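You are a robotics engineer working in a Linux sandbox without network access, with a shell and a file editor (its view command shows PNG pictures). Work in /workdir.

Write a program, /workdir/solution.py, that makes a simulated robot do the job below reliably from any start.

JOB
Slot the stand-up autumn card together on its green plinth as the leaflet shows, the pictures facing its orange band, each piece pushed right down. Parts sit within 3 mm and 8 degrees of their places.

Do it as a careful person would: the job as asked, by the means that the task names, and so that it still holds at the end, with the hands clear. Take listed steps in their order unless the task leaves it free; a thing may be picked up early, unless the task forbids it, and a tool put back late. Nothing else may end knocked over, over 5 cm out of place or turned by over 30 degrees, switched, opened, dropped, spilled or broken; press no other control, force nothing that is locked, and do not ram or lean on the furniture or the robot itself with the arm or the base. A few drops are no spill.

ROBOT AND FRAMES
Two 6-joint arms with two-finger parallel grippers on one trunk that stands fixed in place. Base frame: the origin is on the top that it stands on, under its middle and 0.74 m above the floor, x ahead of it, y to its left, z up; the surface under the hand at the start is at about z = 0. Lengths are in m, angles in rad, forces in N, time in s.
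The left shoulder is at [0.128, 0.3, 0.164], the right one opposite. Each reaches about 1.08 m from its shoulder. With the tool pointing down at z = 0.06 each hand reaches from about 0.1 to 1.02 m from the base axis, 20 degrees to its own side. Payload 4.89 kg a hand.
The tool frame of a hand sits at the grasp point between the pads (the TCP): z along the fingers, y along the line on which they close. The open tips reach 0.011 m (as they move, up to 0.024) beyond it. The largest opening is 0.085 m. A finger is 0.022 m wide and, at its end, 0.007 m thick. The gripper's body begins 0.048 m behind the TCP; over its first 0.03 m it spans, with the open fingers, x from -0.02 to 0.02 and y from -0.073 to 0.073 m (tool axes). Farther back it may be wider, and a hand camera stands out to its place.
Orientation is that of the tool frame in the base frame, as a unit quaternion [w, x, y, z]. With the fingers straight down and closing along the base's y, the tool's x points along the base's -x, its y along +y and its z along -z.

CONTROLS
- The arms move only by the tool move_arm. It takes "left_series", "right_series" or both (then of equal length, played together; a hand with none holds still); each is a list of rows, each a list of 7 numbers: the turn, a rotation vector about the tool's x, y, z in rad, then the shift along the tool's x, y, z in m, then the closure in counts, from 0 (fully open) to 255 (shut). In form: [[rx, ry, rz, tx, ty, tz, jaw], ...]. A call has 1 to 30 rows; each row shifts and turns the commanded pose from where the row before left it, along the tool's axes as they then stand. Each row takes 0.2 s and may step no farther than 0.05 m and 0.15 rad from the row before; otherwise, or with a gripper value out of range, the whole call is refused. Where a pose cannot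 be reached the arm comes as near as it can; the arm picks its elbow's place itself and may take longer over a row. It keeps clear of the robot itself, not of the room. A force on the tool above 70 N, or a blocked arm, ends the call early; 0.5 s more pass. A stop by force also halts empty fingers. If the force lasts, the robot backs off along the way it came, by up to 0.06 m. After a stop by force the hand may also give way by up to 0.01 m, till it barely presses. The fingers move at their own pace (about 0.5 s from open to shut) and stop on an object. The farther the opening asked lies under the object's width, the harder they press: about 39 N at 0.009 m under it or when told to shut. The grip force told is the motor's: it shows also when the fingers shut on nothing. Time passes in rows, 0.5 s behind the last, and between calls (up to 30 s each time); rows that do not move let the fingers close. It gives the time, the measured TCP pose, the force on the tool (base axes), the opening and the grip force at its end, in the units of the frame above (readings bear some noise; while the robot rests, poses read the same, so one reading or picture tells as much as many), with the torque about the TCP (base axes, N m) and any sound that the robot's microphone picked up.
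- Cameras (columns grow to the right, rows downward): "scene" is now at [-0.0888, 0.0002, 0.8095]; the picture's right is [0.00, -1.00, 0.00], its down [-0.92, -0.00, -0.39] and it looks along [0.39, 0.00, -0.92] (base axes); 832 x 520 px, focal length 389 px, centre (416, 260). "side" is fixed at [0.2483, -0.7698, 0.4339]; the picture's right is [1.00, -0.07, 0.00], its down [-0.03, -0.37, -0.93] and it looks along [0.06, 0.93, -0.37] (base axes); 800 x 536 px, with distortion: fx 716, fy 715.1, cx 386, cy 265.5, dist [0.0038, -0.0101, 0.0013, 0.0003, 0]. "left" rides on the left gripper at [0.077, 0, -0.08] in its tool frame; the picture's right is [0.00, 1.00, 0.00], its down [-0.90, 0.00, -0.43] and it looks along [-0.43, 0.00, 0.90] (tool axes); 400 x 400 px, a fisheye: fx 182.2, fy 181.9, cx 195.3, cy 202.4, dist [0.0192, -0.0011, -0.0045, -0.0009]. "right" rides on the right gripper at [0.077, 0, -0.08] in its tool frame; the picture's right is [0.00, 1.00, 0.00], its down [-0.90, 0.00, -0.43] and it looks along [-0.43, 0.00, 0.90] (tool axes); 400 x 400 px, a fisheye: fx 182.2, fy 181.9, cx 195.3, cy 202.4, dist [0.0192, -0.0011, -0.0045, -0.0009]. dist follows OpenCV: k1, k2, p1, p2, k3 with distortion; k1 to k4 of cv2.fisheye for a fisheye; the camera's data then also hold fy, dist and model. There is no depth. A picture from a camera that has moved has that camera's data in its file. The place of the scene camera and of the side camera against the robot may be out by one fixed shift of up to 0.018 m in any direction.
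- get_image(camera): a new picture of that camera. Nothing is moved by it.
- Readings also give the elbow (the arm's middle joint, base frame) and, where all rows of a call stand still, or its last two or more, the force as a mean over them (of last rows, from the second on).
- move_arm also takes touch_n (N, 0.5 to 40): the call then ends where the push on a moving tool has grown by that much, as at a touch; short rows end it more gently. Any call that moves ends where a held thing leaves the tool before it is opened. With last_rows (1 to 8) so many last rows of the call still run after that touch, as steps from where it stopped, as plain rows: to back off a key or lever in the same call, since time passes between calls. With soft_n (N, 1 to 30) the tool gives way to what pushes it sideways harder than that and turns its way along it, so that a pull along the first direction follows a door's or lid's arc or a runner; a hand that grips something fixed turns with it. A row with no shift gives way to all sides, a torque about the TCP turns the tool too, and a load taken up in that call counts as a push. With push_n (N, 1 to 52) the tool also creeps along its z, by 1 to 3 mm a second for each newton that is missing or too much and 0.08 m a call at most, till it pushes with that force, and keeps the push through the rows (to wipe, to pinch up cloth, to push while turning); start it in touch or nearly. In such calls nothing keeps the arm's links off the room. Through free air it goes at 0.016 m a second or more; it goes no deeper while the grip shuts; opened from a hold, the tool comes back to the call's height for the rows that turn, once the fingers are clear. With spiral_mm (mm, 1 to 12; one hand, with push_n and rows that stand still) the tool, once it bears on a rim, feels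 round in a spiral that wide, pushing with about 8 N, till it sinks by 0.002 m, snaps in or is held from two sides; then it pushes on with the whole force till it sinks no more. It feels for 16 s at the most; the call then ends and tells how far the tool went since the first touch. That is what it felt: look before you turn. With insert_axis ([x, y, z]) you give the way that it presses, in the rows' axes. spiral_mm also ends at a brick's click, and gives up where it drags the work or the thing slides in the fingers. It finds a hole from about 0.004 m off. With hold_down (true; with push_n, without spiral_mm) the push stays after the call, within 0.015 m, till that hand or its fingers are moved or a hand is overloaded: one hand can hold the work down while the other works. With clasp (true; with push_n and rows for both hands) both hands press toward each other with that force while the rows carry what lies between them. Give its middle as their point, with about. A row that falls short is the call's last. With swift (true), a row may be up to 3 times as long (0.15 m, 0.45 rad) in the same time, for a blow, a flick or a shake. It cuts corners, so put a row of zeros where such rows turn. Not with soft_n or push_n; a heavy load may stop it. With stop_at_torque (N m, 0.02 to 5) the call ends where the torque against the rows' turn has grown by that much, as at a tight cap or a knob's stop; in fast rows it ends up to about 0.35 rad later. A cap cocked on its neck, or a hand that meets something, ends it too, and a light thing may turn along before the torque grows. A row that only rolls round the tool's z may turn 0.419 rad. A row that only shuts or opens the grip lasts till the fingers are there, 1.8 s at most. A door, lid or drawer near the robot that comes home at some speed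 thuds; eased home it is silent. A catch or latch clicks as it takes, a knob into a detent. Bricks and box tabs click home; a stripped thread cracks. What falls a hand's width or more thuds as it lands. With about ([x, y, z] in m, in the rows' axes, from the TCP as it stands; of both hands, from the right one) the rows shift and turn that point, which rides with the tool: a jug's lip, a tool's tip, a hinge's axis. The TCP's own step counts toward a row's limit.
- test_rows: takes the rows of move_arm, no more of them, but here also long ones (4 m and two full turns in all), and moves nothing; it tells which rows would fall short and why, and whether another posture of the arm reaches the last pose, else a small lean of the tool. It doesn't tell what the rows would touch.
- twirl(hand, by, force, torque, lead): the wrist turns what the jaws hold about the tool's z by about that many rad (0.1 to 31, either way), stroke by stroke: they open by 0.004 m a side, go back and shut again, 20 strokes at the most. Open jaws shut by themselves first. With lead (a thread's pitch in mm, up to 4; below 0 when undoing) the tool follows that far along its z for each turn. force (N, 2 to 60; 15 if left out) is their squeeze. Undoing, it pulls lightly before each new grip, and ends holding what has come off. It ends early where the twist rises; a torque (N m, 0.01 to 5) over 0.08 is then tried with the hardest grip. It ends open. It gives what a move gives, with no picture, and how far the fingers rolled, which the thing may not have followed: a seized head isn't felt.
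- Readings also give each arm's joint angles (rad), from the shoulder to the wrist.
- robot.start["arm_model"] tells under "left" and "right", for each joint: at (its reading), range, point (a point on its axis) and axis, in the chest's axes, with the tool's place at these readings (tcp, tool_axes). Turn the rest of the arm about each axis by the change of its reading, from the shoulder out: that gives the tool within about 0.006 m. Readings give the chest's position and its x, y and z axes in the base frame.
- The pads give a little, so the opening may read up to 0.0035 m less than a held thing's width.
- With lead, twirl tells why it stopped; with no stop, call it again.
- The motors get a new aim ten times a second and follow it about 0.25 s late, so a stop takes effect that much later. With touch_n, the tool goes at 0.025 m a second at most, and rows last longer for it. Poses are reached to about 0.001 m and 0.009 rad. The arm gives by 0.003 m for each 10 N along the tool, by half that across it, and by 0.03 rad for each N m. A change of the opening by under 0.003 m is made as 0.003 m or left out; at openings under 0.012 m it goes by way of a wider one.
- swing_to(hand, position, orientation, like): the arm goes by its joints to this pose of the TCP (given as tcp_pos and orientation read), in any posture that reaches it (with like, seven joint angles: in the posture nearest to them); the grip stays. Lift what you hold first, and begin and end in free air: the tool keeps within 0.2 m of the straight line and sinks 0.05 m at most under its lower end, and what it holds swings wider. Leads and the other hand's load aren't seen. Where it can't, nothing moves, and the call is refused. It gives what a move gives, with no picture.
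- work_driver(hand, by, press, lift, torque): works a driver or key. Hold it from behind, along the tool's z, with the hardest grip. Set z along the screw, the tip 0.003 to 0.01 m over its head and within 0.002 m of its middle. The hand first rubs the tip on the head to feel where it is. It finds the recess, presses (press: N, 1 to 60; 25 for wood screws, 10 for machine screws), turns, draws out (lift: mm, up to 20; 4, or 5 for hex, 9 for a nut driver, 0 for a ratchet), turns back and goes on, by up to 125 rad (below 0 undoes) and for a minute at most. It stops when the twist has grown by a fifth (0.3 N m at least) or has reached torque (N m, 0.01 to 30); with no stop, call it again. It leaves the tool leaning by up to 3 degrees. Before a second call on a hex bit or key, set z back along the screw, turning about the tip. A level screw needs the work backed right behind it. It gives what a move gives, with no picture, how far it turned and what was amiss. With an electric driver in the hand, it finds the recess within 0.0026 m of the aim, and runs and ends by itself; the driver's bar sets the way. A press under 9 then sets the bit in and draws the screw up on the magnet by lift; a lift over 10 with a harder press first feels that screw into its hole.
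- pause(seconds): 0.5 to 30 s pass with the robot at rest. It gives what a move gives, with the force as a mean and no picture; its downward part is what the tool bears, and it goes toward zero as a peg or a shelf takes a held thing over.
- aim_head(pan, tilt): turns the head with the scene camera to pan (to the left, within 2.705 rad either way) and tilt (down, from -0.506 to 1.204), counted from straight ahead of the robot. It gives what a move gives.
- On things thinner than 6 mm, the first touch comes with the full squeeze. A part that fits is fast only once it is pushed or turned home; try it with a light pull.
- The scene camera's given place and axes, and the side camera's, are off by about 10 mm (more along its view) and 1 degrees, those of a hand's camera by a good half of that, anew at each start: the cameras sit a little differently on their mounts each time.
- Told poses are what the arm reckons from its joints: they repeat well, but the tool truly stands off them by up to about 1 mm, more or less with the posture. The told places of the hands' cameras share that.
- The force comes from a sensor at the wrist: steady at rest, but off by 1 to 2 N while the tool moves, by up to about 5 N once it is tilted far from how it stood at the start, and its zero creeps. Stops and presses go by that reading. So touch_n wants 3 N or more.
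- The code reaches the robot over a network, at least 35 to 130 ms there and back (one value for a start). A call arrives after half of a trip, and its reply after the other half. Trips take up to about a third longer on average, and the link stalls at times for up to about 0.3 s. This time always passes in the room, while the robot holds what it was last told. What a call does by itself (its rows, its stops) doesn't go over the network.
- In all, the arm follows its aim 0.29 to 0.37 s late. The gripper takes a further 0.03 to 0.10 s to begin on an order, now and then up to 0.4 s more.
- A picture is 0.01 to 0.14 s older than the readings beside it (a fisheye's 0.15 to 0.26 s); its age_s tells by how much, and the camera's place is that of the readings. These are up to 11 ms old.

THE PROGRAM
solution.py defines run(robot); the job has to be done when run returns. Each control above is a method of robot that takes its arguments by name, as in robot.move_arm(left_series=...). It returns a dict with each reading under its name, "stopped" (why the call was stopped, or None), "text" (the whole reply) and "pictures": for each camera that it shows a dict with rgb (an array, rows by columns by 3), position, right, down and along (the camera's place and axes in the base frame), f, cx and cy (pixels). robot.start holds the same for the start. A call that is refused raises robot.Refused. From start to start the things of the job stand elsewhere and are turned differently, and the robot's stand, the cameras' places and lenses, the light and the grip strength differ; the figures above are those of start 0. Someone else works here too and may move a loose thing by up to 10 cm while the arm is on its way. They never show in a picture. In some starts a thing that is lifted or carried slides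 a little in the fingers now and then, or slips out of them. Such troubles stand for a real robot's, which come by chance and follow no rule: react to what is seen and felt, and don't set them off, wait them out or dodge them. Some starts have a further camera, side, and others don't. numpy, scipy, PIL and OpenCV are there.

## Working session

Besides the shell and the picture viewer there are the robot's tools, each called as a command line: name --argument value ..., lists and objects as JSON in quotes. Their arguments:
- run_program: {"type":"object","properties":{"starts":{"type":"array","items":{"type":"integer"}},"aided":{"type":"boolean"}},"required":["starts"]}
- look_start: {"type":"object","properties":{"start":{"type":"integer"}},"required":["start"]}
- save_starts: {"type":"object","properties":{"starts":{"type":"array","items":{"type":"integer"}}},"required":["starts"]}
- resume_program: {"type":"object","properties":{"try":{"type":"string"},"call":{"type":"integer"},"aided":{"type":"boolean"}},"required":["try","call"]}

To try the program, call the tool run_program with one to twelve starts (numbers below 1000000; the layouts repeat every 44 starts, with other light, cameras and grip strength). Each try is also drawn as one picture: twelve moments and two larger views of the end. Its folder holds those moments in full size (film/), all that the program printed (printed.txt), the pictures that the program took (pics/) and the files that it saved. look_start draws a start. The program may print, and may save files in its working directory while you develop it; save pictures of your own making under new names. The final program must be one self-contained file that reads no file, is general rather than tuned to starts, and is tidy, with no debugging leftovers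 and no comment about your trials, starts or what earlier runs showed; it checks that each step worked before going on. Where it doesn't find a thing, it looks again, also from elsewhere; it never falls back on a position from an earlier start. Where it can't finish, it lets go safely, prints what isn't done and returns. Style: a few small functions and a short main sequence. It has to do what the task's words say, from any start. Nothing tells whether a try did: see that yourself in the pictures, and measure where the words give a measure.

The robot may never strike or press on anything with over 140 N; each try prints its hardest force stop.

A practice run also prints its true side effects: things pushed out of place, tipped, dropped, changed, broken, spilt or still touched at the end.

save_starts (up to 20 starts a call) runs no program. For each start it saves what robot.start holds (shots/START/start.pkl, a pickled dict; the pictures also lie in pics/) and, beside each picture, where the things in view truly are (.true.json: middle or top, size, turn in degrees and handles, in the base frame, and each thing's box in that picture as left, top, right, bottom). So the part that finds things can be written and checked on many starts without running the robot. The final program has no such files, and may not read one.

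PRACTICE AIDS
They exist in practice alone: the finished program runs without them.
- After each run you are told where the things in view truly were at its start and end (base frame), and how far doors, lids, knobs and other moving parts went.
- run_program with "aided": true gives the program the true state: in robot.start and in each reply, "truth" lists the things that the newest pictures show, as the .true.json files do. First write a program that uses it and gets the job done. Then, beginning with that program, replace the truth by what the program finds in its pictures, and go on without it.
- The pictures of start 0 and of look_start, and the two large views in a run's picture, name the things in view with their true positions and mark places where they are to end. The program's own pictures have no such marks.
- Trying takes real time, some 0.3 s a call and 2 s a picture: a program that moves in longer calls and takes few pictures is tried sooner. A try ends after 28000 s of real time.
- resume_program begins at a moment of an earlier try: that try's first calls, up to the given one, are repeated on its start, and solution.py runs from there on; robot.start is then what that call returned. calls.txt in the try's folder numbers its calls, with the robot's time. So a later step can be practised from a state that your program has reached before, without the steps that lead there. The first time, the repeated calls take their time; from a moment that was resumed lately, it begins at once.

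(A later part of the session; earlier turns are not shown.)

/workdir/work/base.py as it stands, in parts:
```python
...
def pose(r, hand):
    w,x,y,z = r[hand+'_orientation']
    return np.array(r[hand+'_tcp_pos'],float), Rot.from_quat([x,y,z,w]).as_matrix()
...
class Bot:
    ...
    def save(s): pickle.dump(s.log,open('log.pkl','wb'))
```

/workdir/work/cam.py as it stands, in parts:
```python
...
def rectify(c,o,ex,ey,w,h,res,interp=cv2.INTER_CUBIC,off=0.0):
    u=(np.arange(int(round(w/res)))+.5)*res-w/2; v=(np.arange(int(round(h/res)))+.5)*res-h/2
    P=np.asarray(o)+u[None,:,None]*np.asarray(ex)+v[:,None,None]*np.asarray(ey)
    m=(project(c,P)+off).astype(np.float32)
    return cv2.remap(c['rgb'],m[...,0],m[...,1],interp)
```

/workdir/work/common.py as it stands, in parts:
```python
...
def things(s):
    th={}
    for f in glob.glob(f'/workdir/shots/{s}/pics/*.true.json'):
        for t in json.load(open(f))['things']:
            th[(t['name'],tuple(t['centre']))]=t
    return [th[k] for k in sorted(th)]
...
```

```bash
cd /workdir; ls; ls work work/src runs; cat work/src/a_geo.py; cat work/src/c_kin.py
```

```text
pics
runs
shots
solution.py
start0
work
runs:
004_start6
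005_start0
006_start6
007_start6
008_start13
008_start24
009_start6
010_start3

work:
a.png
b.png
base.py
cal1.py
cal6.pkl
cam.py
common.py
exp1.py
exp2.py
exp3.py
exp4.py
exp5.py
exp6.py
fit.py
kin.py
montage.py
probe.py
scene0.png
scene1.png
scene2.png
scene3.png
side0.png
side1.png
side2.png
side3.png
src

work/src:
a_geo.py
c_kin.py
"""Slots the stand-up autumn card together on its plinth, in the order of the leaflet."""
import itertools

import cv2
import numpy as np
from scipy.ndimage import gaussian_filter1d
from scipy.optimize import least_squares
from scipy.spatial.distance import cdist
from scipy.spatial.transform import Rotation

X, Y, Z = np.eye(3)


class Trouble(Exception):
    """A step did not work."""


# ---------------------------------------------------------------- poses (4 x 4 matrices)

def frame(at=(0, 0, 0), turn=(0, 0, 0)):
    pose = np.eye(4)
    pose[:3, :3] = Rotation.from_rotvec(turn).as_matrix()
    pose[:3, 3] = at
    return pose


def axes_frame(at, x, z):
    pose = np.eye(4)
    pose[:3] = np.stack([x, np.cross(z, x), z, at], 1)
    return pose


def moved(pose, shift):
    return frame(shift) @ pose


def apply(pose, points):
    return np.asarray(points) @ pose[:3, :3].T + pose[:3, 3]


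def between(a, b):
    """Turn and shift that lead from pose a to pose b, in the axes of a."""
    step = np.linalg.inv(a) @ b
    return Rotation.from_matrix(step[:3, :3]).as_rotvec(), step[:3, 3]


def line_to(a, b, stride=0.04):
    turn, shift = between(a, b)
    count = int(max(np.linalg.norm(shift) / stride, np.linalg.norm(turn) / 0.14)) + 1
    return [a @ frame(shift * t, turn * t) for t in np.arange(1, count + 1) / count]


def unit(v):
    return v / (np.linalg.norm(v, axis=-1, keepdims=True) + 1e-12)


def pointing_down(at, yaw=0.0, pitch=0.0):
    return frame(at, yaw * Z) @ frame(turn=(np.pi + pitch) * Y)


# ---------------------------------------------------------------- the robot's body

SHOULDER = np.array([0.06, -0.42, 0.164])
UPPER, FORE, OFFSET, WRIST, HAND = 0.425, 0.392, 0.134, 0.1, 0.242
JOINT_LOW = np.array([-2.9, -1.6, 0.25, -1.1, 0.3, -3.02])
JOINT_HIGH = np.array([2.9, 1.9, 2.82, 4.7, 2.85, 3.02])
MIRROR = {"left": np.array([1, -1, 1]), "right": np.array([1, 1, 1])}
TIP = 0.024
LENS = axes_frame([0.077, 0, -0.08], Y, np.array([-0.4305, 0, 0.9026]))


def joints_for(side, pose):
    """Joint angles that reach the pose with the elbow up, or None."""
    x, z, at = (pose[:3, i] * MIRROR[side] for i in (0, 2, 3))
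    wrist = at - HAND * z - SHOULDER
    radius = np.hypot(*wrist[:2])
    if radius <= OFFSET:
        return None
    pan = np.arctan2(wrist[1], wrist[0]) - np.arcsin(OFFSET / radius)
    out, across = np.array([[np.cos(pan), np.sin(pan), 0], [-np.sin(pan), np.cos(pan), 0]])
    link = unit(np.cross(z, across))
    u, v = (wrist - WRIST * link) @ out, (wrist - WRIST * link)[2]
    bend = (u * u + v * v - UPPER ** 2 - FORE ** 2) / (2 * UPPER * FORE)
    if abs(bend) > 1:
        return None
    elbow = np.arccos(bend)
    lift = np.arctan2(u, v) - np.arctan2(FORE * np.sin(elbow), UPPER + FORE * bend)
    q = np.array([pan, lift, elbow, lift + elbow + np.arctan2(link[2], link @ out),
                  np.arccos(z @ across), np.arctan2(np.cross(x, link) @ z, -link @ x)])
    return q if np.all((JOINT_LOW < q) & (q < JOINT_HIGH)) else None


def rod(a, b, radius, count):
    """A rod as a row of balls (x, y, z, radius)."""
    return np.c_[np.linspace(a, b, count), np.full(count, radius)]


def posture(side, q):
    """Tool pose, balls round the shoulder and upper arm, and balls round forearm and wrist."""
    out, across = np.array([[np.cos(q[0]), np.sin(q[0]), 0], [-np.sin(q[0]), np.cos(q[0]), 0]])
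    upper, fore, link = (np.sin(a) * out + np.cos(a) * Z
                         for a in (q[1], q[1] + q[2], q[1] + q[2] - q[3] + np.pi / 2))
    z = np.cos(q[4]) * across + np.sin(q[4]) * np.cross(across, link)
    x = -np.cos(q[5]) * link - np.sin(q[5]) * np.cross(z, link)
    elbow = SHOULDER + UPPER * upper
    first = elbow + FORE * fore
    second = first + OFFSET * across
    third = second + WRIST * link
    near = np.vstack([rod(SHOULDER - 0.13 * Z, SHOULDER + 0.02 * Z, 0.065, 4),
                      rod(SHOULDER + 0.05 * across, SHOULDER + 0.155 * across, 0.062, 4),
                      rod(SHOULDER + 0.138 * across + 0.05 * upper, elbow + 0.138 * across, 0.052, 10),
                      rod(elbow + 0.02 * across, elbow + 0.15 * across, 0.06, 4)])
    far = np.vstack([rod(elbow + 0.06 * fore, first, 0.042, 9), rod(first - 0.015 * across, second, 0.042, 5),
                     rod(second - 0.01 * link, third, 0.042, 4), rod(third - 0.02 * z, third + 0.12 * z, 0.042, 5)])
    flip = np.append(MIRROR[side], 1)
    return axes_frame(*(v * MIRROR[side] for v in (third + HAND * z, x, z))), near * flip, far * flip


def tip_reach(opening):
    """How far the fingertips stand beyond the tool point at this opening."""
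    return TIP - 0.013 * (opening / 0.085) ** 2.5


def hand_balls(opening):
    """Balls round the gripper and its camera, in the tool frame."""
    half, tip = opening / 2, tip_reach(opening)
    finger = [(x, half + y, tip - z, r) for x in (-0.006, 0.006)
              for y, z, r in ((0.003, 0.005, 0.005), (0.005, 0.016, 0.007), (0.008, 0.03, 0.009))]
    finger += [(0, half + 0.013, tip - 0.046, 0.016), (0, 0.032 + half * 0.55, tip - 0.063, 0.016),
               (0, 0.04 + half * 0.3, -0.065, 0.02)]
    body = [(0, 0, -0.09, 0.042), (0.05, 0, -0.11, 0.02), (0.082, 0, -0.092, 0.025)]
    return np.vstack([finger, np.array(finger) * [1, -1, 1, 1], body])


def carry_balls(pose, balls):
    return np.c_[apply(pose, balls[:, :3]), balls[:, 3]]


def gap(a, b):
    return (cdist(a[:, :3], b[:, :3]) - a[:, 3:] - b[:, 3]).min() if len(a) and len(b) else np.inf


MAST = np.vstack([rod([0, 0, 0], [0, 0, 0.05], 0.05, 2), rod([-0.1, 0, 0.1], [0.055, 0, 0.1], 0.028, 7),
                  rod([-0.01, 0, 0.12], [-0.15, 0, 0.74], 0.022, 24),
                  rod([-0.11, -0.05, 0.81], [-0.11, 0.05, 0.81], 0.06, 3)])
```

```bash
cd /workdir/work; cat common.py cam.py fit.py cal1.py base.py montage.py
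```

```text
import json,glob,pickle,numpy as np
def things(s):
    th={}
    for f in glob.glob(f'/workdir/shots/{s}/pics/*.true.json'):
        for t in json.load(open(f))['things']:
            th[(t['name'],tuple(t['centre']))]=t
    return [th[k] for k in sorted(th)]
def start(s): return pickle.load(open(f'/workdir/shots/{s}/start.pkl','rb'))
import numpy as np, cv2
def project(c,P):
    P=np.asarray(P,float); d=P-np.asarray(c['position'])
    x,y,z=d@np.asarray(c['right']),d@np.asarray(c['down']),d@np.asarray(c['along'])
    if c.get('model')=='fisheye':
        r=np.hypot(x,y)+1e-12; t=np.arctan2(r,z); k=c['dist']; t2=t*t
        s=t*(1+t2*(k[0]+t2*(k[1]+t2*(k[2]+t2*k[3]))))/r
        u,v=x*s,y*s
    else:
        u,v=x/z,y/z
        if 'dist' in c:
            k1,k2,p1,p2,k3=c['dist']; r2=u*u+v*v; f=1+r2*(k1+r2*(k2+r2*k3))
            u,v=u*f+2*p1*u*v+p2*(r2+2*u*u), v*f+p1*(r2+2*v*v)+2*p2*u*v
    return np.stack([c['cx']+c['f']*u,c['cy']+c.get('fy',c['f'])*v],-1)
def rectify(c,o,ex,ey,w,h,res,interp=cv2.INTER_CUBIC,off=0.0):
    u=(np.arange(int(round(w/res)))+.5)*res-w/2; v=(np.arange(int(round(h/res)))+.5)*res-h/2
    P=np.asarray(o)+u[None,:,None]*np.asarray(ex)+v[:,None,None]*np.asarray(ey)
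    m=(project(c,P)+off).astype(np.float32)
    return cv2.remap(c['rgb'],m[...,0],m[...,1],interp)
import numpy as np, cv2
from scipy.spatial.transform import Rotation as Rot
from scipy.optimize import least_squares
from scipy.ndimage import gaussian_filter1d
from cam import project, rectify
def corrected(c,e):
    R=np.stack([c['right'],c['down'],c['along']],1)
    R2=R@Rot.from_rotvec(e[3:6]).as_matrix()
    return {**c,'position':c['position']+R@e[:3],'right':R2[:,0],'down':R2[:,1],'along':R2[:,2]}
def Rz(a): c,s=np.cos(a),np.sin(a); return np.array([[c,-s,0],[s,c,0],[0,0,1.]])
def place(p,P): return P@Rz(p[2]).T+[p[0],p[1],0]
PL=dict(size=(0.21,0.14),z=0.014,slots=[(0,0.043,0.101)]+[(x,-0.010,0.023) for x in(-0.055,0,0.055)]+[(x,-0.047,0.023) for x in(-0.072,-0.026,0.026,0.072)])
SM=dict(size=(0.156,0.184),z=0.015,slots=[(0,y,0.146) for y in(-0.07,0,0.07)])
LG=dict(size=(0.23,0.224),z=0.015,slots=[(0,y,0.22) for y in(-0.09,-0.03,0.03,0.09)])
def feats(M):
    F=[];z=M['z'];a,b=np.array(M['size'])/2
    for k,(x,y,l) in enumerate(M['slots']):
        for t in np.linspace(-l/2+0.004,l/2-0.004,max(4,int(l/0.005))): F.append((x+t,y,z,0,1,0,1,k*3))
        F.append((x-l/2,y,z,1,0,0,0,k*3+1));F.append((x+l/2,y,z,-1,0,0,0,k*3+2))
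    for s in(-1,1):
        for t in np.arange(-a+0.005,a,0.006): F.append((t,s*b,z,0,s,0,0,100+(s>0)))
        for t in np.arange(-b+0.005,b,0.006): F.append((s*a,t,z,s,0,0,0,102+(s>0)))
    return np.array(F)
def measure(c,P,N,band,reach):
    g=c['rgb'].astype(np.float32)[...,:2].mean(2)
    ds=0.0002; s=np.arange(-reach-0.005,reach+0.005+1e-9,ds)
    uv=project(c,P[:,None]+s[None,:,None]*N[:,None]).astype(np.float32)
    pr=cv2.remap(g,uv[...,0],uv[...,1],cv2.INTER_CUBIC)
    d=gaussian_filter1d(pr,0.0005/ds,axis=1,order=1)/ds*0.001
    h=int(round(0.0018/ds))
    sc=np.where(band[:,None]>0,np.minimum(np.roll(d,-h,1),-np.roll(d,h,1))*0.2+0.4*(np.roll(d,-h,1)-np.roll(d,h,1)),-d)
    sc2=np.where(band[:,None]>0,0.5*(np.roll(d,-h,1)-np.roll(d,h,1)),-d)
    sc[:,np.abs(s)>reach]=-1
    k=sc.argmax(1); i=np.arange(len(P)); k=np.clip(k,3,len(s)-4)
    for _ in range(3): k=np.clip(k+(sc2[i,k+1]>sc2[i,k])*1-(sc2[i,k-1]>sc2[i,k])*1,3,len(s)-4)
    a,b,cc=sc2[i,k-1],sc2[i,k],sc2[i,k+1]
    off=s[k]+ds*np.clip(0.5*(a-cc)/np.minimum(a-2*b+cc,-1e-6),-1,1)
    rel=sc[i,k]/(pr.max(1)+10)
    Q=P+off[:,None]*N; T=np.cross(N,[0,0,1.])
    q=project(c,Q); t=project(c,Q+0.001*T)-q; n=np.stack([t[:,1],-t[:,0]],1); n/=np.linalg.norm(n,axis=1)[:,None]
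    return q,n,off,rel
import sys; sys.path.insert(0,'work')
from fit import *; import pickle
np.set_printoptions(precision=2,suppress=True,linewidth=160)
L=pickle.load(open('runs/006_start6/log.pkl','rb'))
cams=[l[2] for l in L[:12]]
F=feats(PL)
def meas(c,p,reach):
    P=place(p,F[:,:3]);N=F[:,3:6]@Rz(p[2]).T
    q,n,off,rel=measure(c,P,N,F[:,6],reach)
    ok=(rel>0.08)&~((q[:,1]>240)&(np.abs(q[:,0]-196)>50))
    return q,n,off,ok
x=np.r_[0.312,0.058,np.radians(41),np.zeros(6)]
for reach in(0.012,0.008,0.004,0.002,0.0015):
    ms=[meas(corrected(c,x[3:]),x[:3],reach) for c in cams]
    def res(x):
        return np.concatenate([(((project(corrected(c,x[3:]),place(x[:3],F[:,:3]))-q)*n).sum(1))[ok] for c,(q,n,off,ok) in zip(cams,ms)])
    r=least_squares(res,x,loss='soft_l1',f_scale=0.3,x_scale=[1e-3,1e-3,1e-2]+[1e-3]*3+[1e-2]*3); x=r.x
    print(reach,x[:2]*1e3,np.degrees(x[2]),x[3:6]*1e3,np.degrees(x[6:]),np.median(np.abs(r.fun)),len(r.fun))
ms=[meas(corrected(c,x[3:]),x[:3],0.0015) for c in cams]
for g in np.unique(F[:,7]):
    o=np.concatenate([off[ok&(F[:,7]==g)] for q,n,off,ok in ms]); print(int(g),'%.2f/%.2f'%(np.median(o)*1e3,o.std()*1e3),end='; ')
print()
for c,(q,n,off,ok) in zip(cams,ms):
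    cc=corrected(c,x[3:])
    r=least_squares(lambda p:(((project(cc,place(p,F[:,:3]))-q)*n).sum(1))[ok],x[:3],loss='soft_l1',f_scale=0.3,x_scale=[1e-3,1e-3,1e-2])
    print((r.x-x[:3])[:2]*1e3,np.degrees(r.x[2]-x[2]).round(3),np.median(np.abs(r.fun)).round(3))
pickle.dump(x,open('work/cal6.pkl','wb'))
import time, pickle, os
import numpy as np, cv2
from scipy.spatial.transform import Rotation as Rot

def pose(r, hand):
    w,x,y,z = r[hand+'_orientation']
    return np.array(r[hand+'_tcp_pos'],float), Rot.from_quat([x,y,z,w]).as_matrix()
def down(yaw=0.0, pitch=0.0):
    return Rot.from_euler('z',yaw).as_matrix() @ Rot.from_euler('y',-pitch).as_matrix() @ np.diag([-1.,1,-1])
def rows_to(p,R,p1,R1,jaw,step=0.045,turn=0.14):
    rv=Rot.from_matrix(R.T@R1).as_rotvec()
    n=max(1,int(np.ceil(max(np.linalg.norm(p1-p)/step,np.linalg.norm(rv)/turn))))
    rows=[]
    for k in range(n):
        Rk=R@Rot.from_rotvec(rv*k/n).as_matrix()
        rows.append([*map(float,rv/n),*map(float,Rk.T@(p1-p)/n),jaw])
    return rows
class Bot:
    def __init__(s,robot): s.robot=robot; s.r=robot.start; s.jaw={'left':0,'right':0}; s.log=[]
    def go(s,hand,p1,R1=None,jaw=None,step=0.045,turn=0.14,**kw):
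        p,R=pose(s.r,hand)
        if R1 is None: R1=R
        if jaw is not None: s.jaw[hand]=jaw
        rows=rows_to(p,R,np.array(p1,float),R1,s.jaw[hand],step,turn)
        for i in range(0,len(rows),30):
            s.r=s.robot.move_arm(**{hand+'_series':rows[i:i+30]},**kw)
            if s.r['stopped']: print('stopped',s.r['stopped']); break
        return s.r
    def shot(s,cam,tag=''):
        r=s.robot.get_image(camera=cam)
        s.log.append((tag,cam,r['pictures'][cam],{k:v for k,v in s.r.items() if k not in('pictures',)},r.get('truth')))
        return r['pictures'][cam]
    def save(s): pickle.dump(s.log,open('log.pkl','wb'))
import sys
from PIL import Image, ImageDraw
def montage(files,out,cols=3,w=None,labels=None):
    ims=[Image.open(f).convert('RGB') if isinstance(f,str) else f for f in files]
    if w: ims=[i.resize((w,int(i.height*w/i.width)),Image.LANCZOS) for i in ims]
    W=max(i.width for i in ims);H=max(i.height for i in ims)
    rows=(len(ims)+cols-1)//cols
    M=Image.new('RGB',(W*cols,H*rows))
    d=ImageDraw.Draw(M)
    for k,i in enumerate(ims):
        M.paste(i,((k%cols)*W,(k//cols)*H))
        if labels: d.text(((k%cols)*W+4,(k//cols)*H+4),str(labels[k]),fill=(255,255,0),stroke_width=1,stroke_fill=(0,0,0))
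    M.save(out)
if __name__=='__main__':
    montage(sys.argv[4:],sys.argv[1],int(sys.argv[2]),int(sys.argv[3]) or None,[f.split('/')[-1] for f in sys.argv[4:]])
```

View /workdir/start0/pics/000_scene.png

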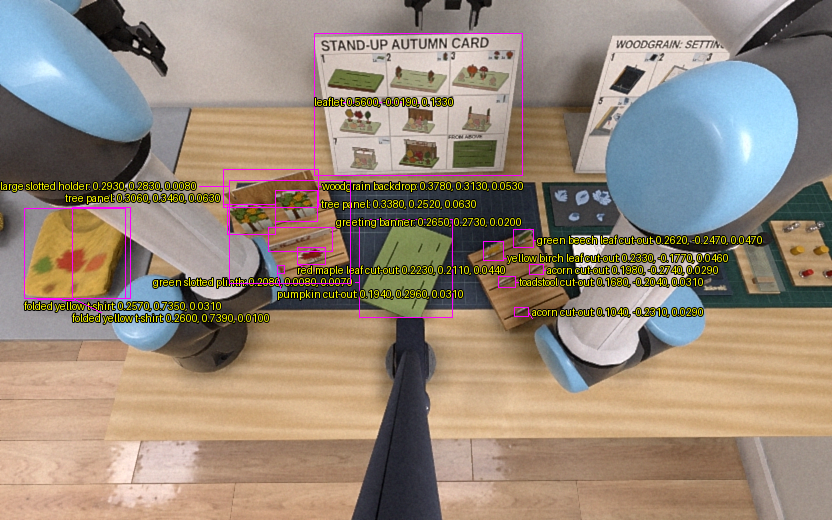

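View /workdir/start0/pics/000_side.png

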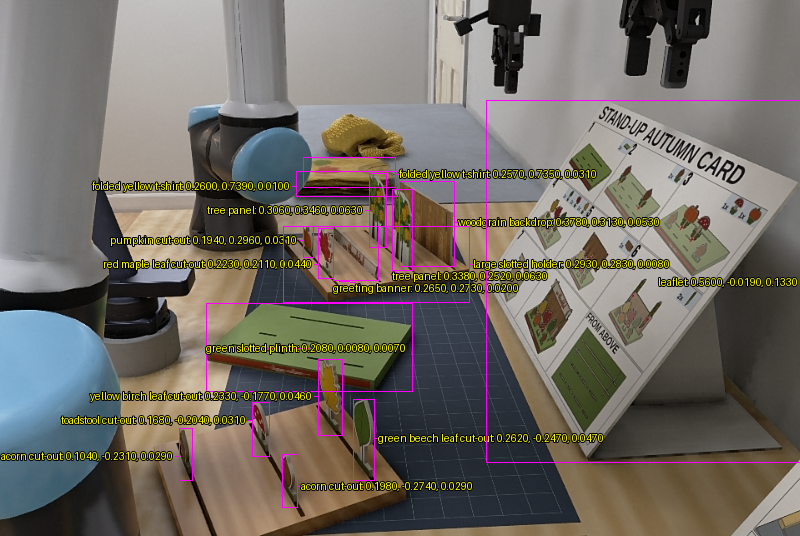

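```bash
cd /workdir; cat work/exp5.py; cat solution.py | head -80; python -c "
import sys; sys.path.insert(0,'work')
from common import *
for t in things(0): print(t)
"
```

```text
np.set_printoptions(precision=3,suppress=True,linewidth=160)
def run(robot):
    b=Bot(robot); rng=np.random.default_rng(0); out=[]
    for h in('left','right'):
        p,R=pose(b.r,h); b.go(h,[p[0],p[1],0.38]); b.go(h,[0.38,0.42 if h=='left' else -0.42,0.38])
    b.go('left',[0.3,0.7,0.38])
    def test(h,p1,R1):
        p,R=pose(b.r,h)
        try: r=robot.test_rows(**{h+'_series':[[*map(float,Rot.from_matrix(R.T@R1).as_rotvec()),*map(float,R.T@(p1-p)),180]]})
        except robot.Refused as e: r={'text':'REFUSED '+str(e)}
        return r
    r=test('right',np.array([0.3,0,0.1]),down()); print(r)
    r=test('right',np.array([0.15,-0.3,0.1]),down()); print(r)
    r=test('right',np.array([0.0,0,0.1]),down()); print(r)
    r=test('right',np.array([0.2,0.55,0.1]),down()); print(r)
    r=test('right',np.array([0.1,0.3,0.1]),down()); print(r)
    r=test('right',np.array([0.3,0,0.1]),down(3)); print(r)
    r=test('right',np.array([0.3,0,0.1]),down(-3)); print(r)
    # the mast, seen from the hand
    for p,yaw,pitch in (([0.0,-0.2,0.25],1.57,0.9),([0.25,0.0,0.25],2.9,0.9),([0.0,-0.2,0.5],1.57,1.1),([0.2,0.0,0.5],2.9,1.1)):
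        b.go('right',[0.3,-0.15,0.4],down(1.57)); b.go('right',p,down(yaw,pitch)); b.r=robot.pause(seconds=0.5); print(pose(b.r,'right')[0]); b.shot('right')
    b.save()
import time, pickle, os
import numpy as np, cv2
from scipy.spatial.transform import Rotation as Rot

def pose(r, hand):
    w,x,y,z = r[hand+'_orientation']
    return np.array(r[hand+'_tcp_pos'],float), Rot.from_quat([x,y,z,w]).as_matrix()
def down(yaw=0.0, pitch=0.0):
    return Rot.from_euler('z',yaw).as_matrix() @ Rot.from_euler('y',-pitch).as_matrix() @ np.diag([-1.,1,-1])
def rows_to(p,R,p1,R1,jaw,step=0.045,turn=0.14):
    rv=Rot.from_matrix(R.T@R1).as_rotvec()
    n=max(1,int(np.ceil(max(np.linalg.norm(p1-p)/step,np.linalg.norm(rv)/turn))))
    rows=[]
    for k in range(n):
        Rk=R@Rot.from_rotvec(rv*k/n).as_matrix()
        rows.append([*map(float,rv/n),*map(float,Rk.T@(p1-p)/n),jaw])
    return rows
class Bot:
    def __init__(s,robot): s.robot=robot; s.r=robot.start; s.jaw={'left':0,'right':0}; s.log=[]
    def go(s,hand,p1,R1=None,jaw=None,step=0.045,turn=0.14,**kw):
        p,R=pose(s.r,hand)
        if R1 is None: R1=R
        if jaw is not None: s.jaw[hand]=jaw
        rows=rows_to(p,R,np.array(p1,float),R1,s.jaw[hand],step,turn)
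        for i in range(0,len(rows),30):
            s.r=s.robot.move_arm(**{hand+'_series':rows[i:i+30]},**kw)
            if s.r['stopped']: print('stopped',s.r['stopped']); break
        return s.r
    def shot(s,cam,tag=''):
        r=s.robot.get_image(camera=cam)
        s.log.append((tag,cam,r['pictures'][cam],{k:v for k,v in s.r.items() if k not in('pictures',)},r.get('truth')))
        return r['pictures'][cam]
    def save(s): pickle.dump(s.log,open('log.pkl','wb'))
def run(robot):
    b=Bot(robot); rng=np.random.default_rng(0); out=[]
    for h in('left','right'):
        p,R=pose(b.r,h); b.go(h,[p[0],p[1],0.38]); b.go(h,[0.38,0.42 if h=='left' else -0.42,0.38],jaw=180)
    def test(h,p1,R1):
        p,R=pose(b.r,h)
        try: t=robot.test_rows(**{h+'_series':[[*map(float,Rot.from_matrix(R.T@R1).as_rotvec()),0,0,0,180],[0,0,0,*map(float,R1.T@(p1-p)),180]]})['text']
        except robot.Refused as e: t='REFUSED '+str(e)
        out.append((h,p,R1,p1,t,{k:v for k,v in b.r.items() if 'joint' in k}))
    for h,sg in (('left',1),('right',-1)):
        for p0 in ([0.33,0.2*sg,0.16],[0.25,0.1*sg,0.16]):
            b.go(h,[p0[0],p0[1],0.3]); b.go(h,p0)
            for k in range(30):
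                tilt=rng.uniform(-0.6,0.6)*(k%2)
                test(h,np.array([0.06,0.42*sg,0])+np.r_[rng.uniform(-0.04,0.1),-sg*rng.uniform(0,0.1),rng.uniform(0.03,0.25)],down(rng.uniform(-2,2),tilt))
            for k in range(10):
                test(h,np.r_[rng.uniform(-0.08,0.03),rng.uniform(-0.05,0.05),rng.uniform(0.03,0.25)],down(rng.uniform(-2,2),0))
        b.go(h,[0.3,0.2*sg,0.38]); b.go(h,[0.38,0.42*sg,0.38])
    b.go('right',[0.33,-0.1,0.38]); b.go('right',[0.3,0,0.16])
    for lp in ([0.38,0.42,0.38],[0.3,0.7,0.38],[0.15,0.78,0.38]):
        b.go('left',lp)
        for k in range(20):
            test('right',np.r_[rng.uniform(0.05,0.3),rng.uniform(0.25,0.42),rng.uniform(0.03,0.25)],down(rng.uniform(-1,2.5),0))
    pickle.dump(out,open('probe.pkl','wb'))
{'name': 'acorn cut-out', 'centre': [0.104, -0.231, 0.029], 'size': [0.028, 0.003, 0.048], 'yaw': -67.0, 'tilt': 0, 'foot_top_z': [0.005, 0.053]}
{'name': 'acorn cut-out', 'centre': [0.198, -0.274, 0.029], 'size': [0.028, 0.003, 0.048], 'yaw': -67.0, 'tilt': 0, 'foot_top_z': [0.005, 0.053]}
{'name': 'folded yellow t-shirt', 'centre': [0.257, 0.735, 0.031], 'size': [0.189, 0.229, 0.021], 'yaw': -89.0, 'tilt': 0, 'foot_top_z': [0.018, 0.043], 'box': [244, -2, 377, 100]}
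{'name': 'folded yellow t-shirt', 'centre': [0.26, 0.739, 0.01], 'size': [0.189, 0.229, 0.021], 'yaw': -91.0, 'tilt': 0, 'foot_top_z': [-0.002, 0.022], 'box': [247, 14, 350, 91]}
{'name': 'green beech leaf cut-out', 'centre': [0.262, -0.247, 0.047], 'size': [0.035, 0.003, 0.084], 'yaw': -67.0, 'tilt': 0, 'foot_top_z': [0.005, 0.089]}
{'name': 'green slotted plinth', 'centre': [0.208, 0.008, 0.007], 'size': [0.21, 0.14, 0.014], 'yaw': -22.0, 'tilt': 0, 'foot_top_z': [0.0, 0.014]}
{'name': 'greeting banner', 'centre': [0.265, 0.273, 0.02], 'size': [0.196, 0.003, 0.03], 'yaw': -71.0, 'tilt': 0, 'foot_top_z': [0.005, 0.035], 'box': [28, 7, 105, 64]}
{'name': 'large slotted holder', 'centre': [0.293, 0.283, 0.008], 'size': [0.23, 0.224, 0.015], 'yaw': -71.0, 'tilt': 0, 'foot_top_z': [0.0, 0.015], 'box': [-7, -3, 152, 141]}
{'name': 'leaflet', 'centre': [0.56, -0.019, 0.133], 'size': [0.42, 0.193, 0.265], 'yaw': -88.0, 'tilt': 0, 'foot_top_z': [0.0, 0.265], 'box': [-13, 124, 63, 228]}
{'name': 'pumpkin cut-out', 'centre': [0.194, 0.296, 0.031], 'size': [0.046, 0.003, 0.053], 'yaw': -71.0, 'tilt': 0, 'foot_top_z': [0.005, 0.058]}
{'name': 'red maple leaf cut-out', 'centre': [0.223, 0.211, 0.044], 'size': [0.057, 0.003, 0.077], 'yaw': -71.0, 'tilt': 0, 'foot_top_z': [0.005, 0.082], 'box': [38, 35, 43, 38]}
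{'name': 'toadstool cut-out', 'centre': [0.168, -0.204, 0.031], 'size': [0.039, 0.003, 0.052], 'yaw': -67.0, 'tilt': 0, 'foot_top_z': [0.005, 0.057]}
{'name': 'tree panel', 'centre': [0.306, 0.346, 0.063], 'size': [0.061, 0.003, 0.116], 'yaw': -71.0, 'tilt': 2, 'foot_top_z': [0.005, 0.121], 'box': [28, 3, 120, 72]}
{'name': 'tree panel', 'centre': [0.338, 0.252, 0.063], 'size': [0.061, 0.003, 0.116], 'yaw': -71.0, 'tilt': 2, 'foot_top_z': [0.005, 0.121], 'box': [4, 27, 77, 99]}
{'name': 'woodgrain backdrop', 'centre': [0.378, 0.313, 0.053], 'size': [0.19, 0.003, 0.095], 'yaw': -71.0, 'tilt': 0, 'foot_top_z': [0.005, 0.1], 'box': [7, 30, 124, 124]}
{'name': 'yellow birch leaf cut-out', 'centre': [0.233, -0.177, 0.046], 'size': [0.05, 0.003, 0.082], 'yaw': -67.0, 'tilt': 0, 'foot_top_z': [0.005, 0.087]}
```

```bash
cd /workdir; cat work/exp4.py; python -c "
import pickle
for r in ('008_start13','008_start24','009_start6','007_start6','006_start6'):
    L=pickle.load(open(f'runs/{r}/log.pkl','rb'))
    print(r,[(i,l[0],l[1]) for i,l in enumerate(L)])
"
```

```text
np.set_printoptions(precision=2,suppress=True,linewidth=160)
def run(robot):
    b=Bot(robot)
    side=robot.start['pictures']['side']; H='left' if side['position'][1]>0 else 'right'; sg=1 if H=='left' else -1
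    T=robot.start['truth']
    def show(tag):
        p,R=pose(b.r,H); print(tag,p*1e3,np.array(b.r[H+'_contact_force']),b.r[H+'_grip_width'],b.r[H+'_gripper_force'],b.r['stopped'])
    for h in('left','right'):
        p,R=pose(b.r,h); b.go(h,[p[0],p[1],0.38]); b.go(h,[0.38,0.42 if h=='left' else -0.42,0.38])
    names=['pumpkin cut-out','red maple leaf cut-out','woodgrain backdrop','tree panel','greeting banner'] if H=='left' else ['acorn cut-out','toadstool cut-out','yellow birch leaf cut-out','green beech leaf cut-out']
    for n in names:
        t=[t for t in T if t['name']==n][-1]
        a=np.radians(t['yaw']+(180 if H=='left' else 0)); R=down(a); c=np.array(t['centre']); top=t['foot_top_z'][1]
        g=np.array([c[0],c[1],top-0.004])
        b.go(H,[c[0],c[1],0.26],R,jaw=180); b.go(H,g+[0,0,0.03],R); b.go(H,g,R,touch_n=5); b.go(H,g,R); b.go(H,g,R,jaw=255); show('grip '+n)
        g2,R2=pose(b.r,H)
        b.go(H,g+[0,0,0.02],R,step=0.005); b.go(H,[c[0],c[1],0.26],R)
        al=side['along'].copy(); q=side['position']+al*(0.30 if t['size'][0]>0.1 else 0.27); q[2]+=t['size'][2]/2
        Rs=down(0 if H=='right' else 0.0)
        q2=np.array([max(q[0],0.36),q[1],q[2]]); q2[1]=side['position'][1]-sg*0.30
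        if H=='right': q2=side['position']+al*0.42+0.15*side['right']; q2[2]+=t['size'][2]/2
        b.go(H,[c[0],c[1],q2[2]],R); b.go(H,q2,Rs); b.r=robot.pause(seconds=0.5); show('shown'); b.shot('side',n)
        b.go(H,[c[0],c[1],0.30],R); b.go(H,g2+[0,0,0.02],R); b.go(H,g2+[0,0,0.013],R); b.go(H,g2,R,touch_n=4); show('back')
        b.go(H,pose(b.r,H)[0],R,jaw=180); b.go(H,[c[0],c[1],0.26],R)
    # drag test on the plinth, then the holder
    for n in ['green slotted plinth']:
        t=[t for t in T if t['name']==n][0]; c=np.array(t['centre'])
        b.go(H,[c[0],c[1],0.26],down(),jaw=0); b.go(H,[c[0],c[1],0.045]); b.go(H,[c[0],c[1],0.0],touch_n=8); show('touch')
        p,R=pose(b.r,H)
        b.r=robot.move_arm(**{H+'_series':[[0,0,0,0,0,0,0]]*4},push_n=12); show('press')
        for k in range(4):
            b.r=robot.move_arm(**{H+'_series':[[0,0,0,0.002,0,0,0]]*9},push_n=12); show('drag')
        b.go(H,pose(b.r,H)[0]+[0,0,0.2]); b.shot(H)
    b.save()
008_start13 [(0, 'acorn cut-out', 'side'), (1, 'toadstool cut-out', 'side'), (2, 'yellow birch leaf cut-out', 'side'), (3, 'green beech leaf cut-out', 'side'), (4, '', 'right')]
008_start24 [(0, 'pumpkin cut-out', 'side'), (1, 'red maple leaf cut-out', 'side'), (2, 'woodgrain backdrop', 'side'), (3, 'tree panel', 'side'), (4, 'greeting banner', 'side'), (5, '', 'left')]
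009_start6 [(0, '', 'right'), (1, '', 'right'), (2, '', 'right'), (3, '', 'right')]
007_start6 [(0, 'above', 'right'), (1, 'near', 'right'), (2, 'around', 'right'), (3, 'shut', 'right'), (4, 'held', 'right'), (5, 'over', 'right'), (6, 'over', 'right'), (7, 'in', 'right')]
006_start6 [(0, 'plinth', 'right'), (1, 'plinth', 'right'), (2, 'plinth', 'right'), (3, 'plinth', 'right'), (4, 'plinth', 'right'), (5, 'plinth', 'right'), (6, 'plinth', 'right'), (7, 'plinth', 'right'), (8, 'plinth', 'right'), (9, 'plinth', 'right'), (10, 'plinth', 'right'), (11, 'plinth', 'right'), (12, 'small', 'right'), (13, 'small', 'right'), (14, 'small', 'right'), (15, 'small', 'right'), (16, 'small', 'right'), (17, 'large', 'left'), (18, 'large', 'left'), (19, 'large', 'left'), (20, 'large', 'left'), (21, 'large', 'left')]
```

```bash
cd /workdir; cat > work/sil.py <<'E'
import sys; sys.path.insert(0,'work')
import pickle, numpy as np, cv2
from cam import *; from base import pose; from montage import montage
from PIL import Image
ims=[]
for r,H in(('008_start13','right'),('008_start24','left')):
    for tag,cam,c,rd,tr in pickle.load(open(f'runs/{r}/log.pkl','rb')):
        if cam!='side': continue
        p,R=pose(rd,H)
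        big='back' in tag or 'banner' in tag
        im=rectify(c,p+[0,0,-0.05],c['right']*0+np.array([np.sign(c['right'][0]),0,0]),[0,0,-1],0.24 if big else 0.12,0.16,0.0004)
        ims.append(Image.fromarray(im))
W=sum(i.width for i in ims[:6]); M=Image.new('RGB',(1800,800)); x=y=0
for i in ims:
    if x+i.width>1800: x=0;y+=400
    M.paste(i,(x,y)); x+=i.width
M.save('work/a.png')
E
python work/sil.py
```

```text
(no output)
```

View /workdir/work/a.png

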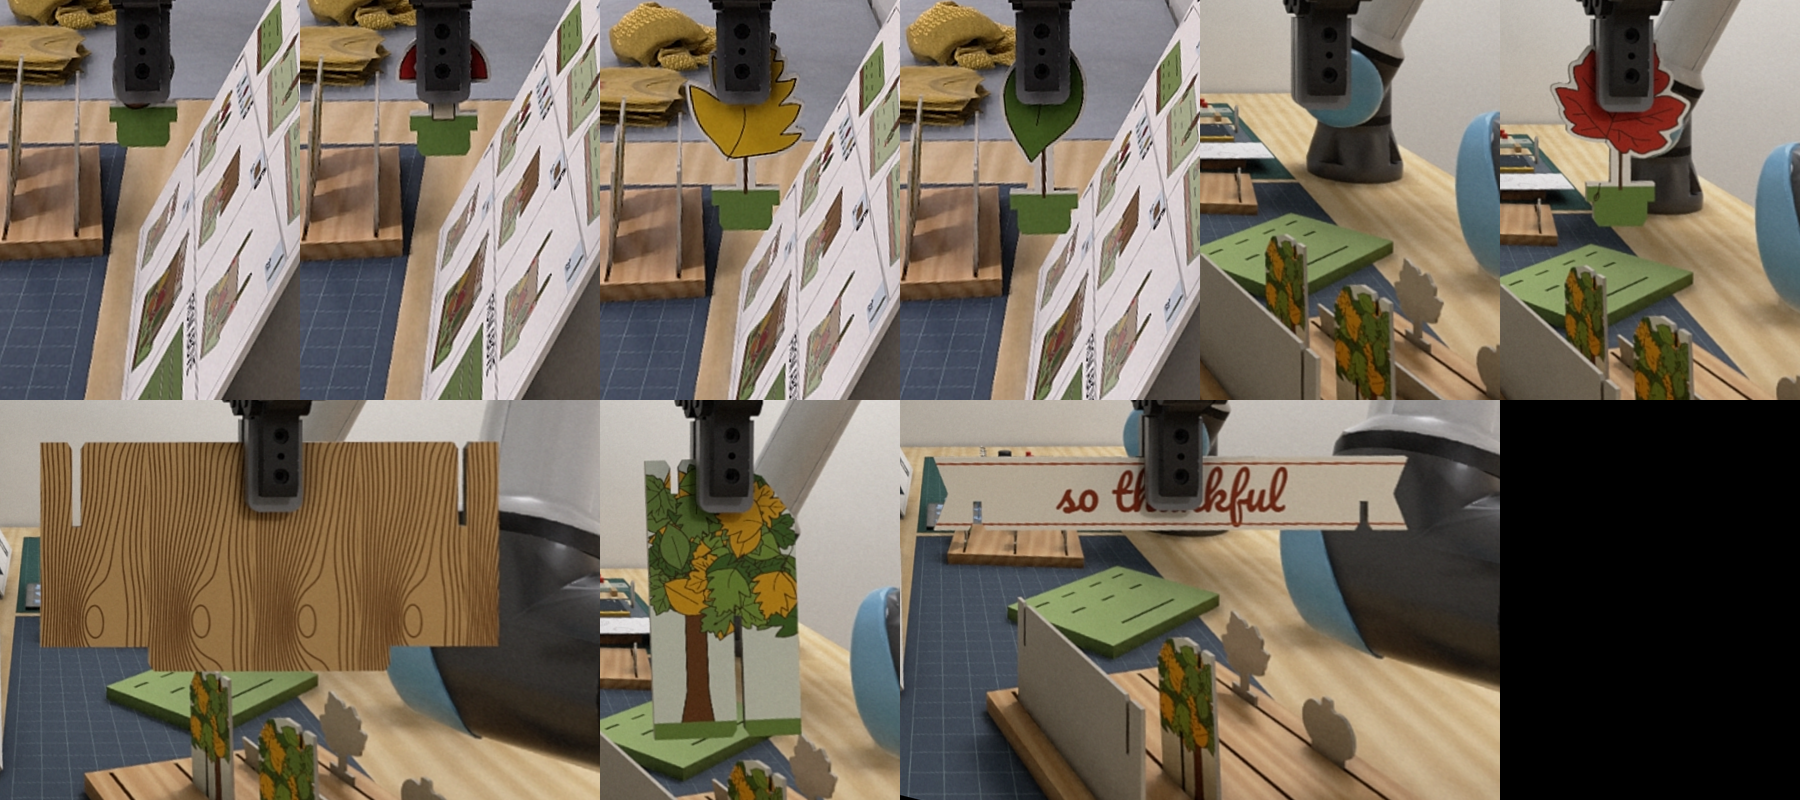

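```bash
cd /workdir; python - <<'E'
import sys; sys.path.insert(0,'work')
import pickle, numpy as np
from base import pose
np.set_printoptions(precision=2,suppress=True,linewidth=160)
L=pickle.load(open('runs/006_start6/log.pkl','rb'))
for tag,cam,c,rd,tr in L[:12:2]+L[17:]:
    p,R=pose(rd,cam)
    Rc=np.stack([c['right'],c['down'],c['along']],1)
    print(cam,(R.T@(c['position']-p))*1e3,(c['position']-p-R@[0.077,0,-0.08])*1e3,(R.T@Rc).ravel().round(4).tolist(), c.get('age_s'))
print({k:v for k,v in c.items() if k!='rgb'})
from common import *
for s in range(44):
    T=things(s)
    B=[t for t in T if 'plinth' in t['name'] or 'holder' in t['name']]
    for t in T:
        if t.get('foot_top_z',[0,0])[1]>0.1 and t['name'] not in('leaflet','tree panel'):
            print(s,t['name'],t['centre'],t['size'],round(min(np.hypot(*(np.array(t['centre'])-b['centre'])[:2]) for b in B),3))
E
```

```text
right [ 77.62  -0.49 -78.89] [-0.62 -0.49 -1.1 ] [0.0035, -0.9023, -0.431, 1.0, 0.0028, 0.0022, -0.0008, -0.431, 0.9024] 0.173
right [ 77.79  -0.07 -79.32] [-0.06 -0.79 -0.68] [0.0031, -0.9021, -0.4315, 1.0, 0.0022, 0.0026, -0.0014, -0.4316, 0.9021] 0.168
right [ 76.81   0.91 -79.38] [-0.49 -0.79 -0.62] [0.0024, -0.9025, -0.4307, 0.9999, 0.0032, -0.0011, 0.0023, -0.4307, 0.9026] 0.187
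right [ 76.91  -0.9  -79.21] [-0.52 -0.74 -0.79] [0.0029, -0.903, -0.4298, 1.0, 0.0014, 0.0039, -0.0029, -0.4298, 0.903] 0.174
right [ 76.58  -0.63 -79.61] [-0.2  -0.73 -0.39] [0.0021, -0.9029, -0.4299, 1.0, 0.0024, -0.0001, 0.0011, -0.4299, 0.903] 0.193
right [ 77.52  -0.37 -79.2 ] [-0.15 -0.63 -0.8 ] [0.0031, -0.9028, -0.4301, 1.0, 0.0024, 0.0022, -0.001, -0.43, 0.9027] 0.167
left [ 76.81   0.09 -79.96] [ 0.17  0.1  -0.08] [0.003, -0.9021, -0.4313, 1.0, 0.0019, 0.0028, -0.0018, -0.4313, 0.9021] 0.187
left [ 76.94  -0.14 -80.11] [0.13 0.09 0.1 ] [0.0025, -0.9021, -0.4314, 1.0, 0.003, -0.0007, 0.0019, -0.4314, 0.9021] 0.166
left [ 77.19   0.44 -80.18] [0.43 0.19 0.22] [0.0022, -0.9031, -0.4295, 1.0001, 0.0029, -0.0007, 0.0018, -0.4295, 0.9031] 0.176
left [ 76.56   0.43 -80.23] [0.32 0.45 0.35] [0.0002, -0.9026, -0.4306, 1.0, -0.0003, 0.0012, -0.0011, -0.4305, 0.9025] 0.189
left [ 76.36   0.13 -80.19] [0.46 0.16 0.47] [0.0012, -0.9034, -0.4288, 0.9999, 0.0007, 0.0012, -0.0009, -0.4287, 0.9035] 0.166
{'position': array([0.2 , 0.32, 0.22]), 'right': array([-0.07,  1.  , -0.  ]), 'down': array([0.58, 0.04, 0.81]), 'along': array([ 0.81,  0.05, -0.59]), 'f': 182.2, 'cx': 195.3, 'cy': 202.4, 'fy': 181.9, 'dist': array([ 0.02, -0.  , -0.  , -0.  ]), 'model': 'fisheye', 'age_s': 0.166}
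```

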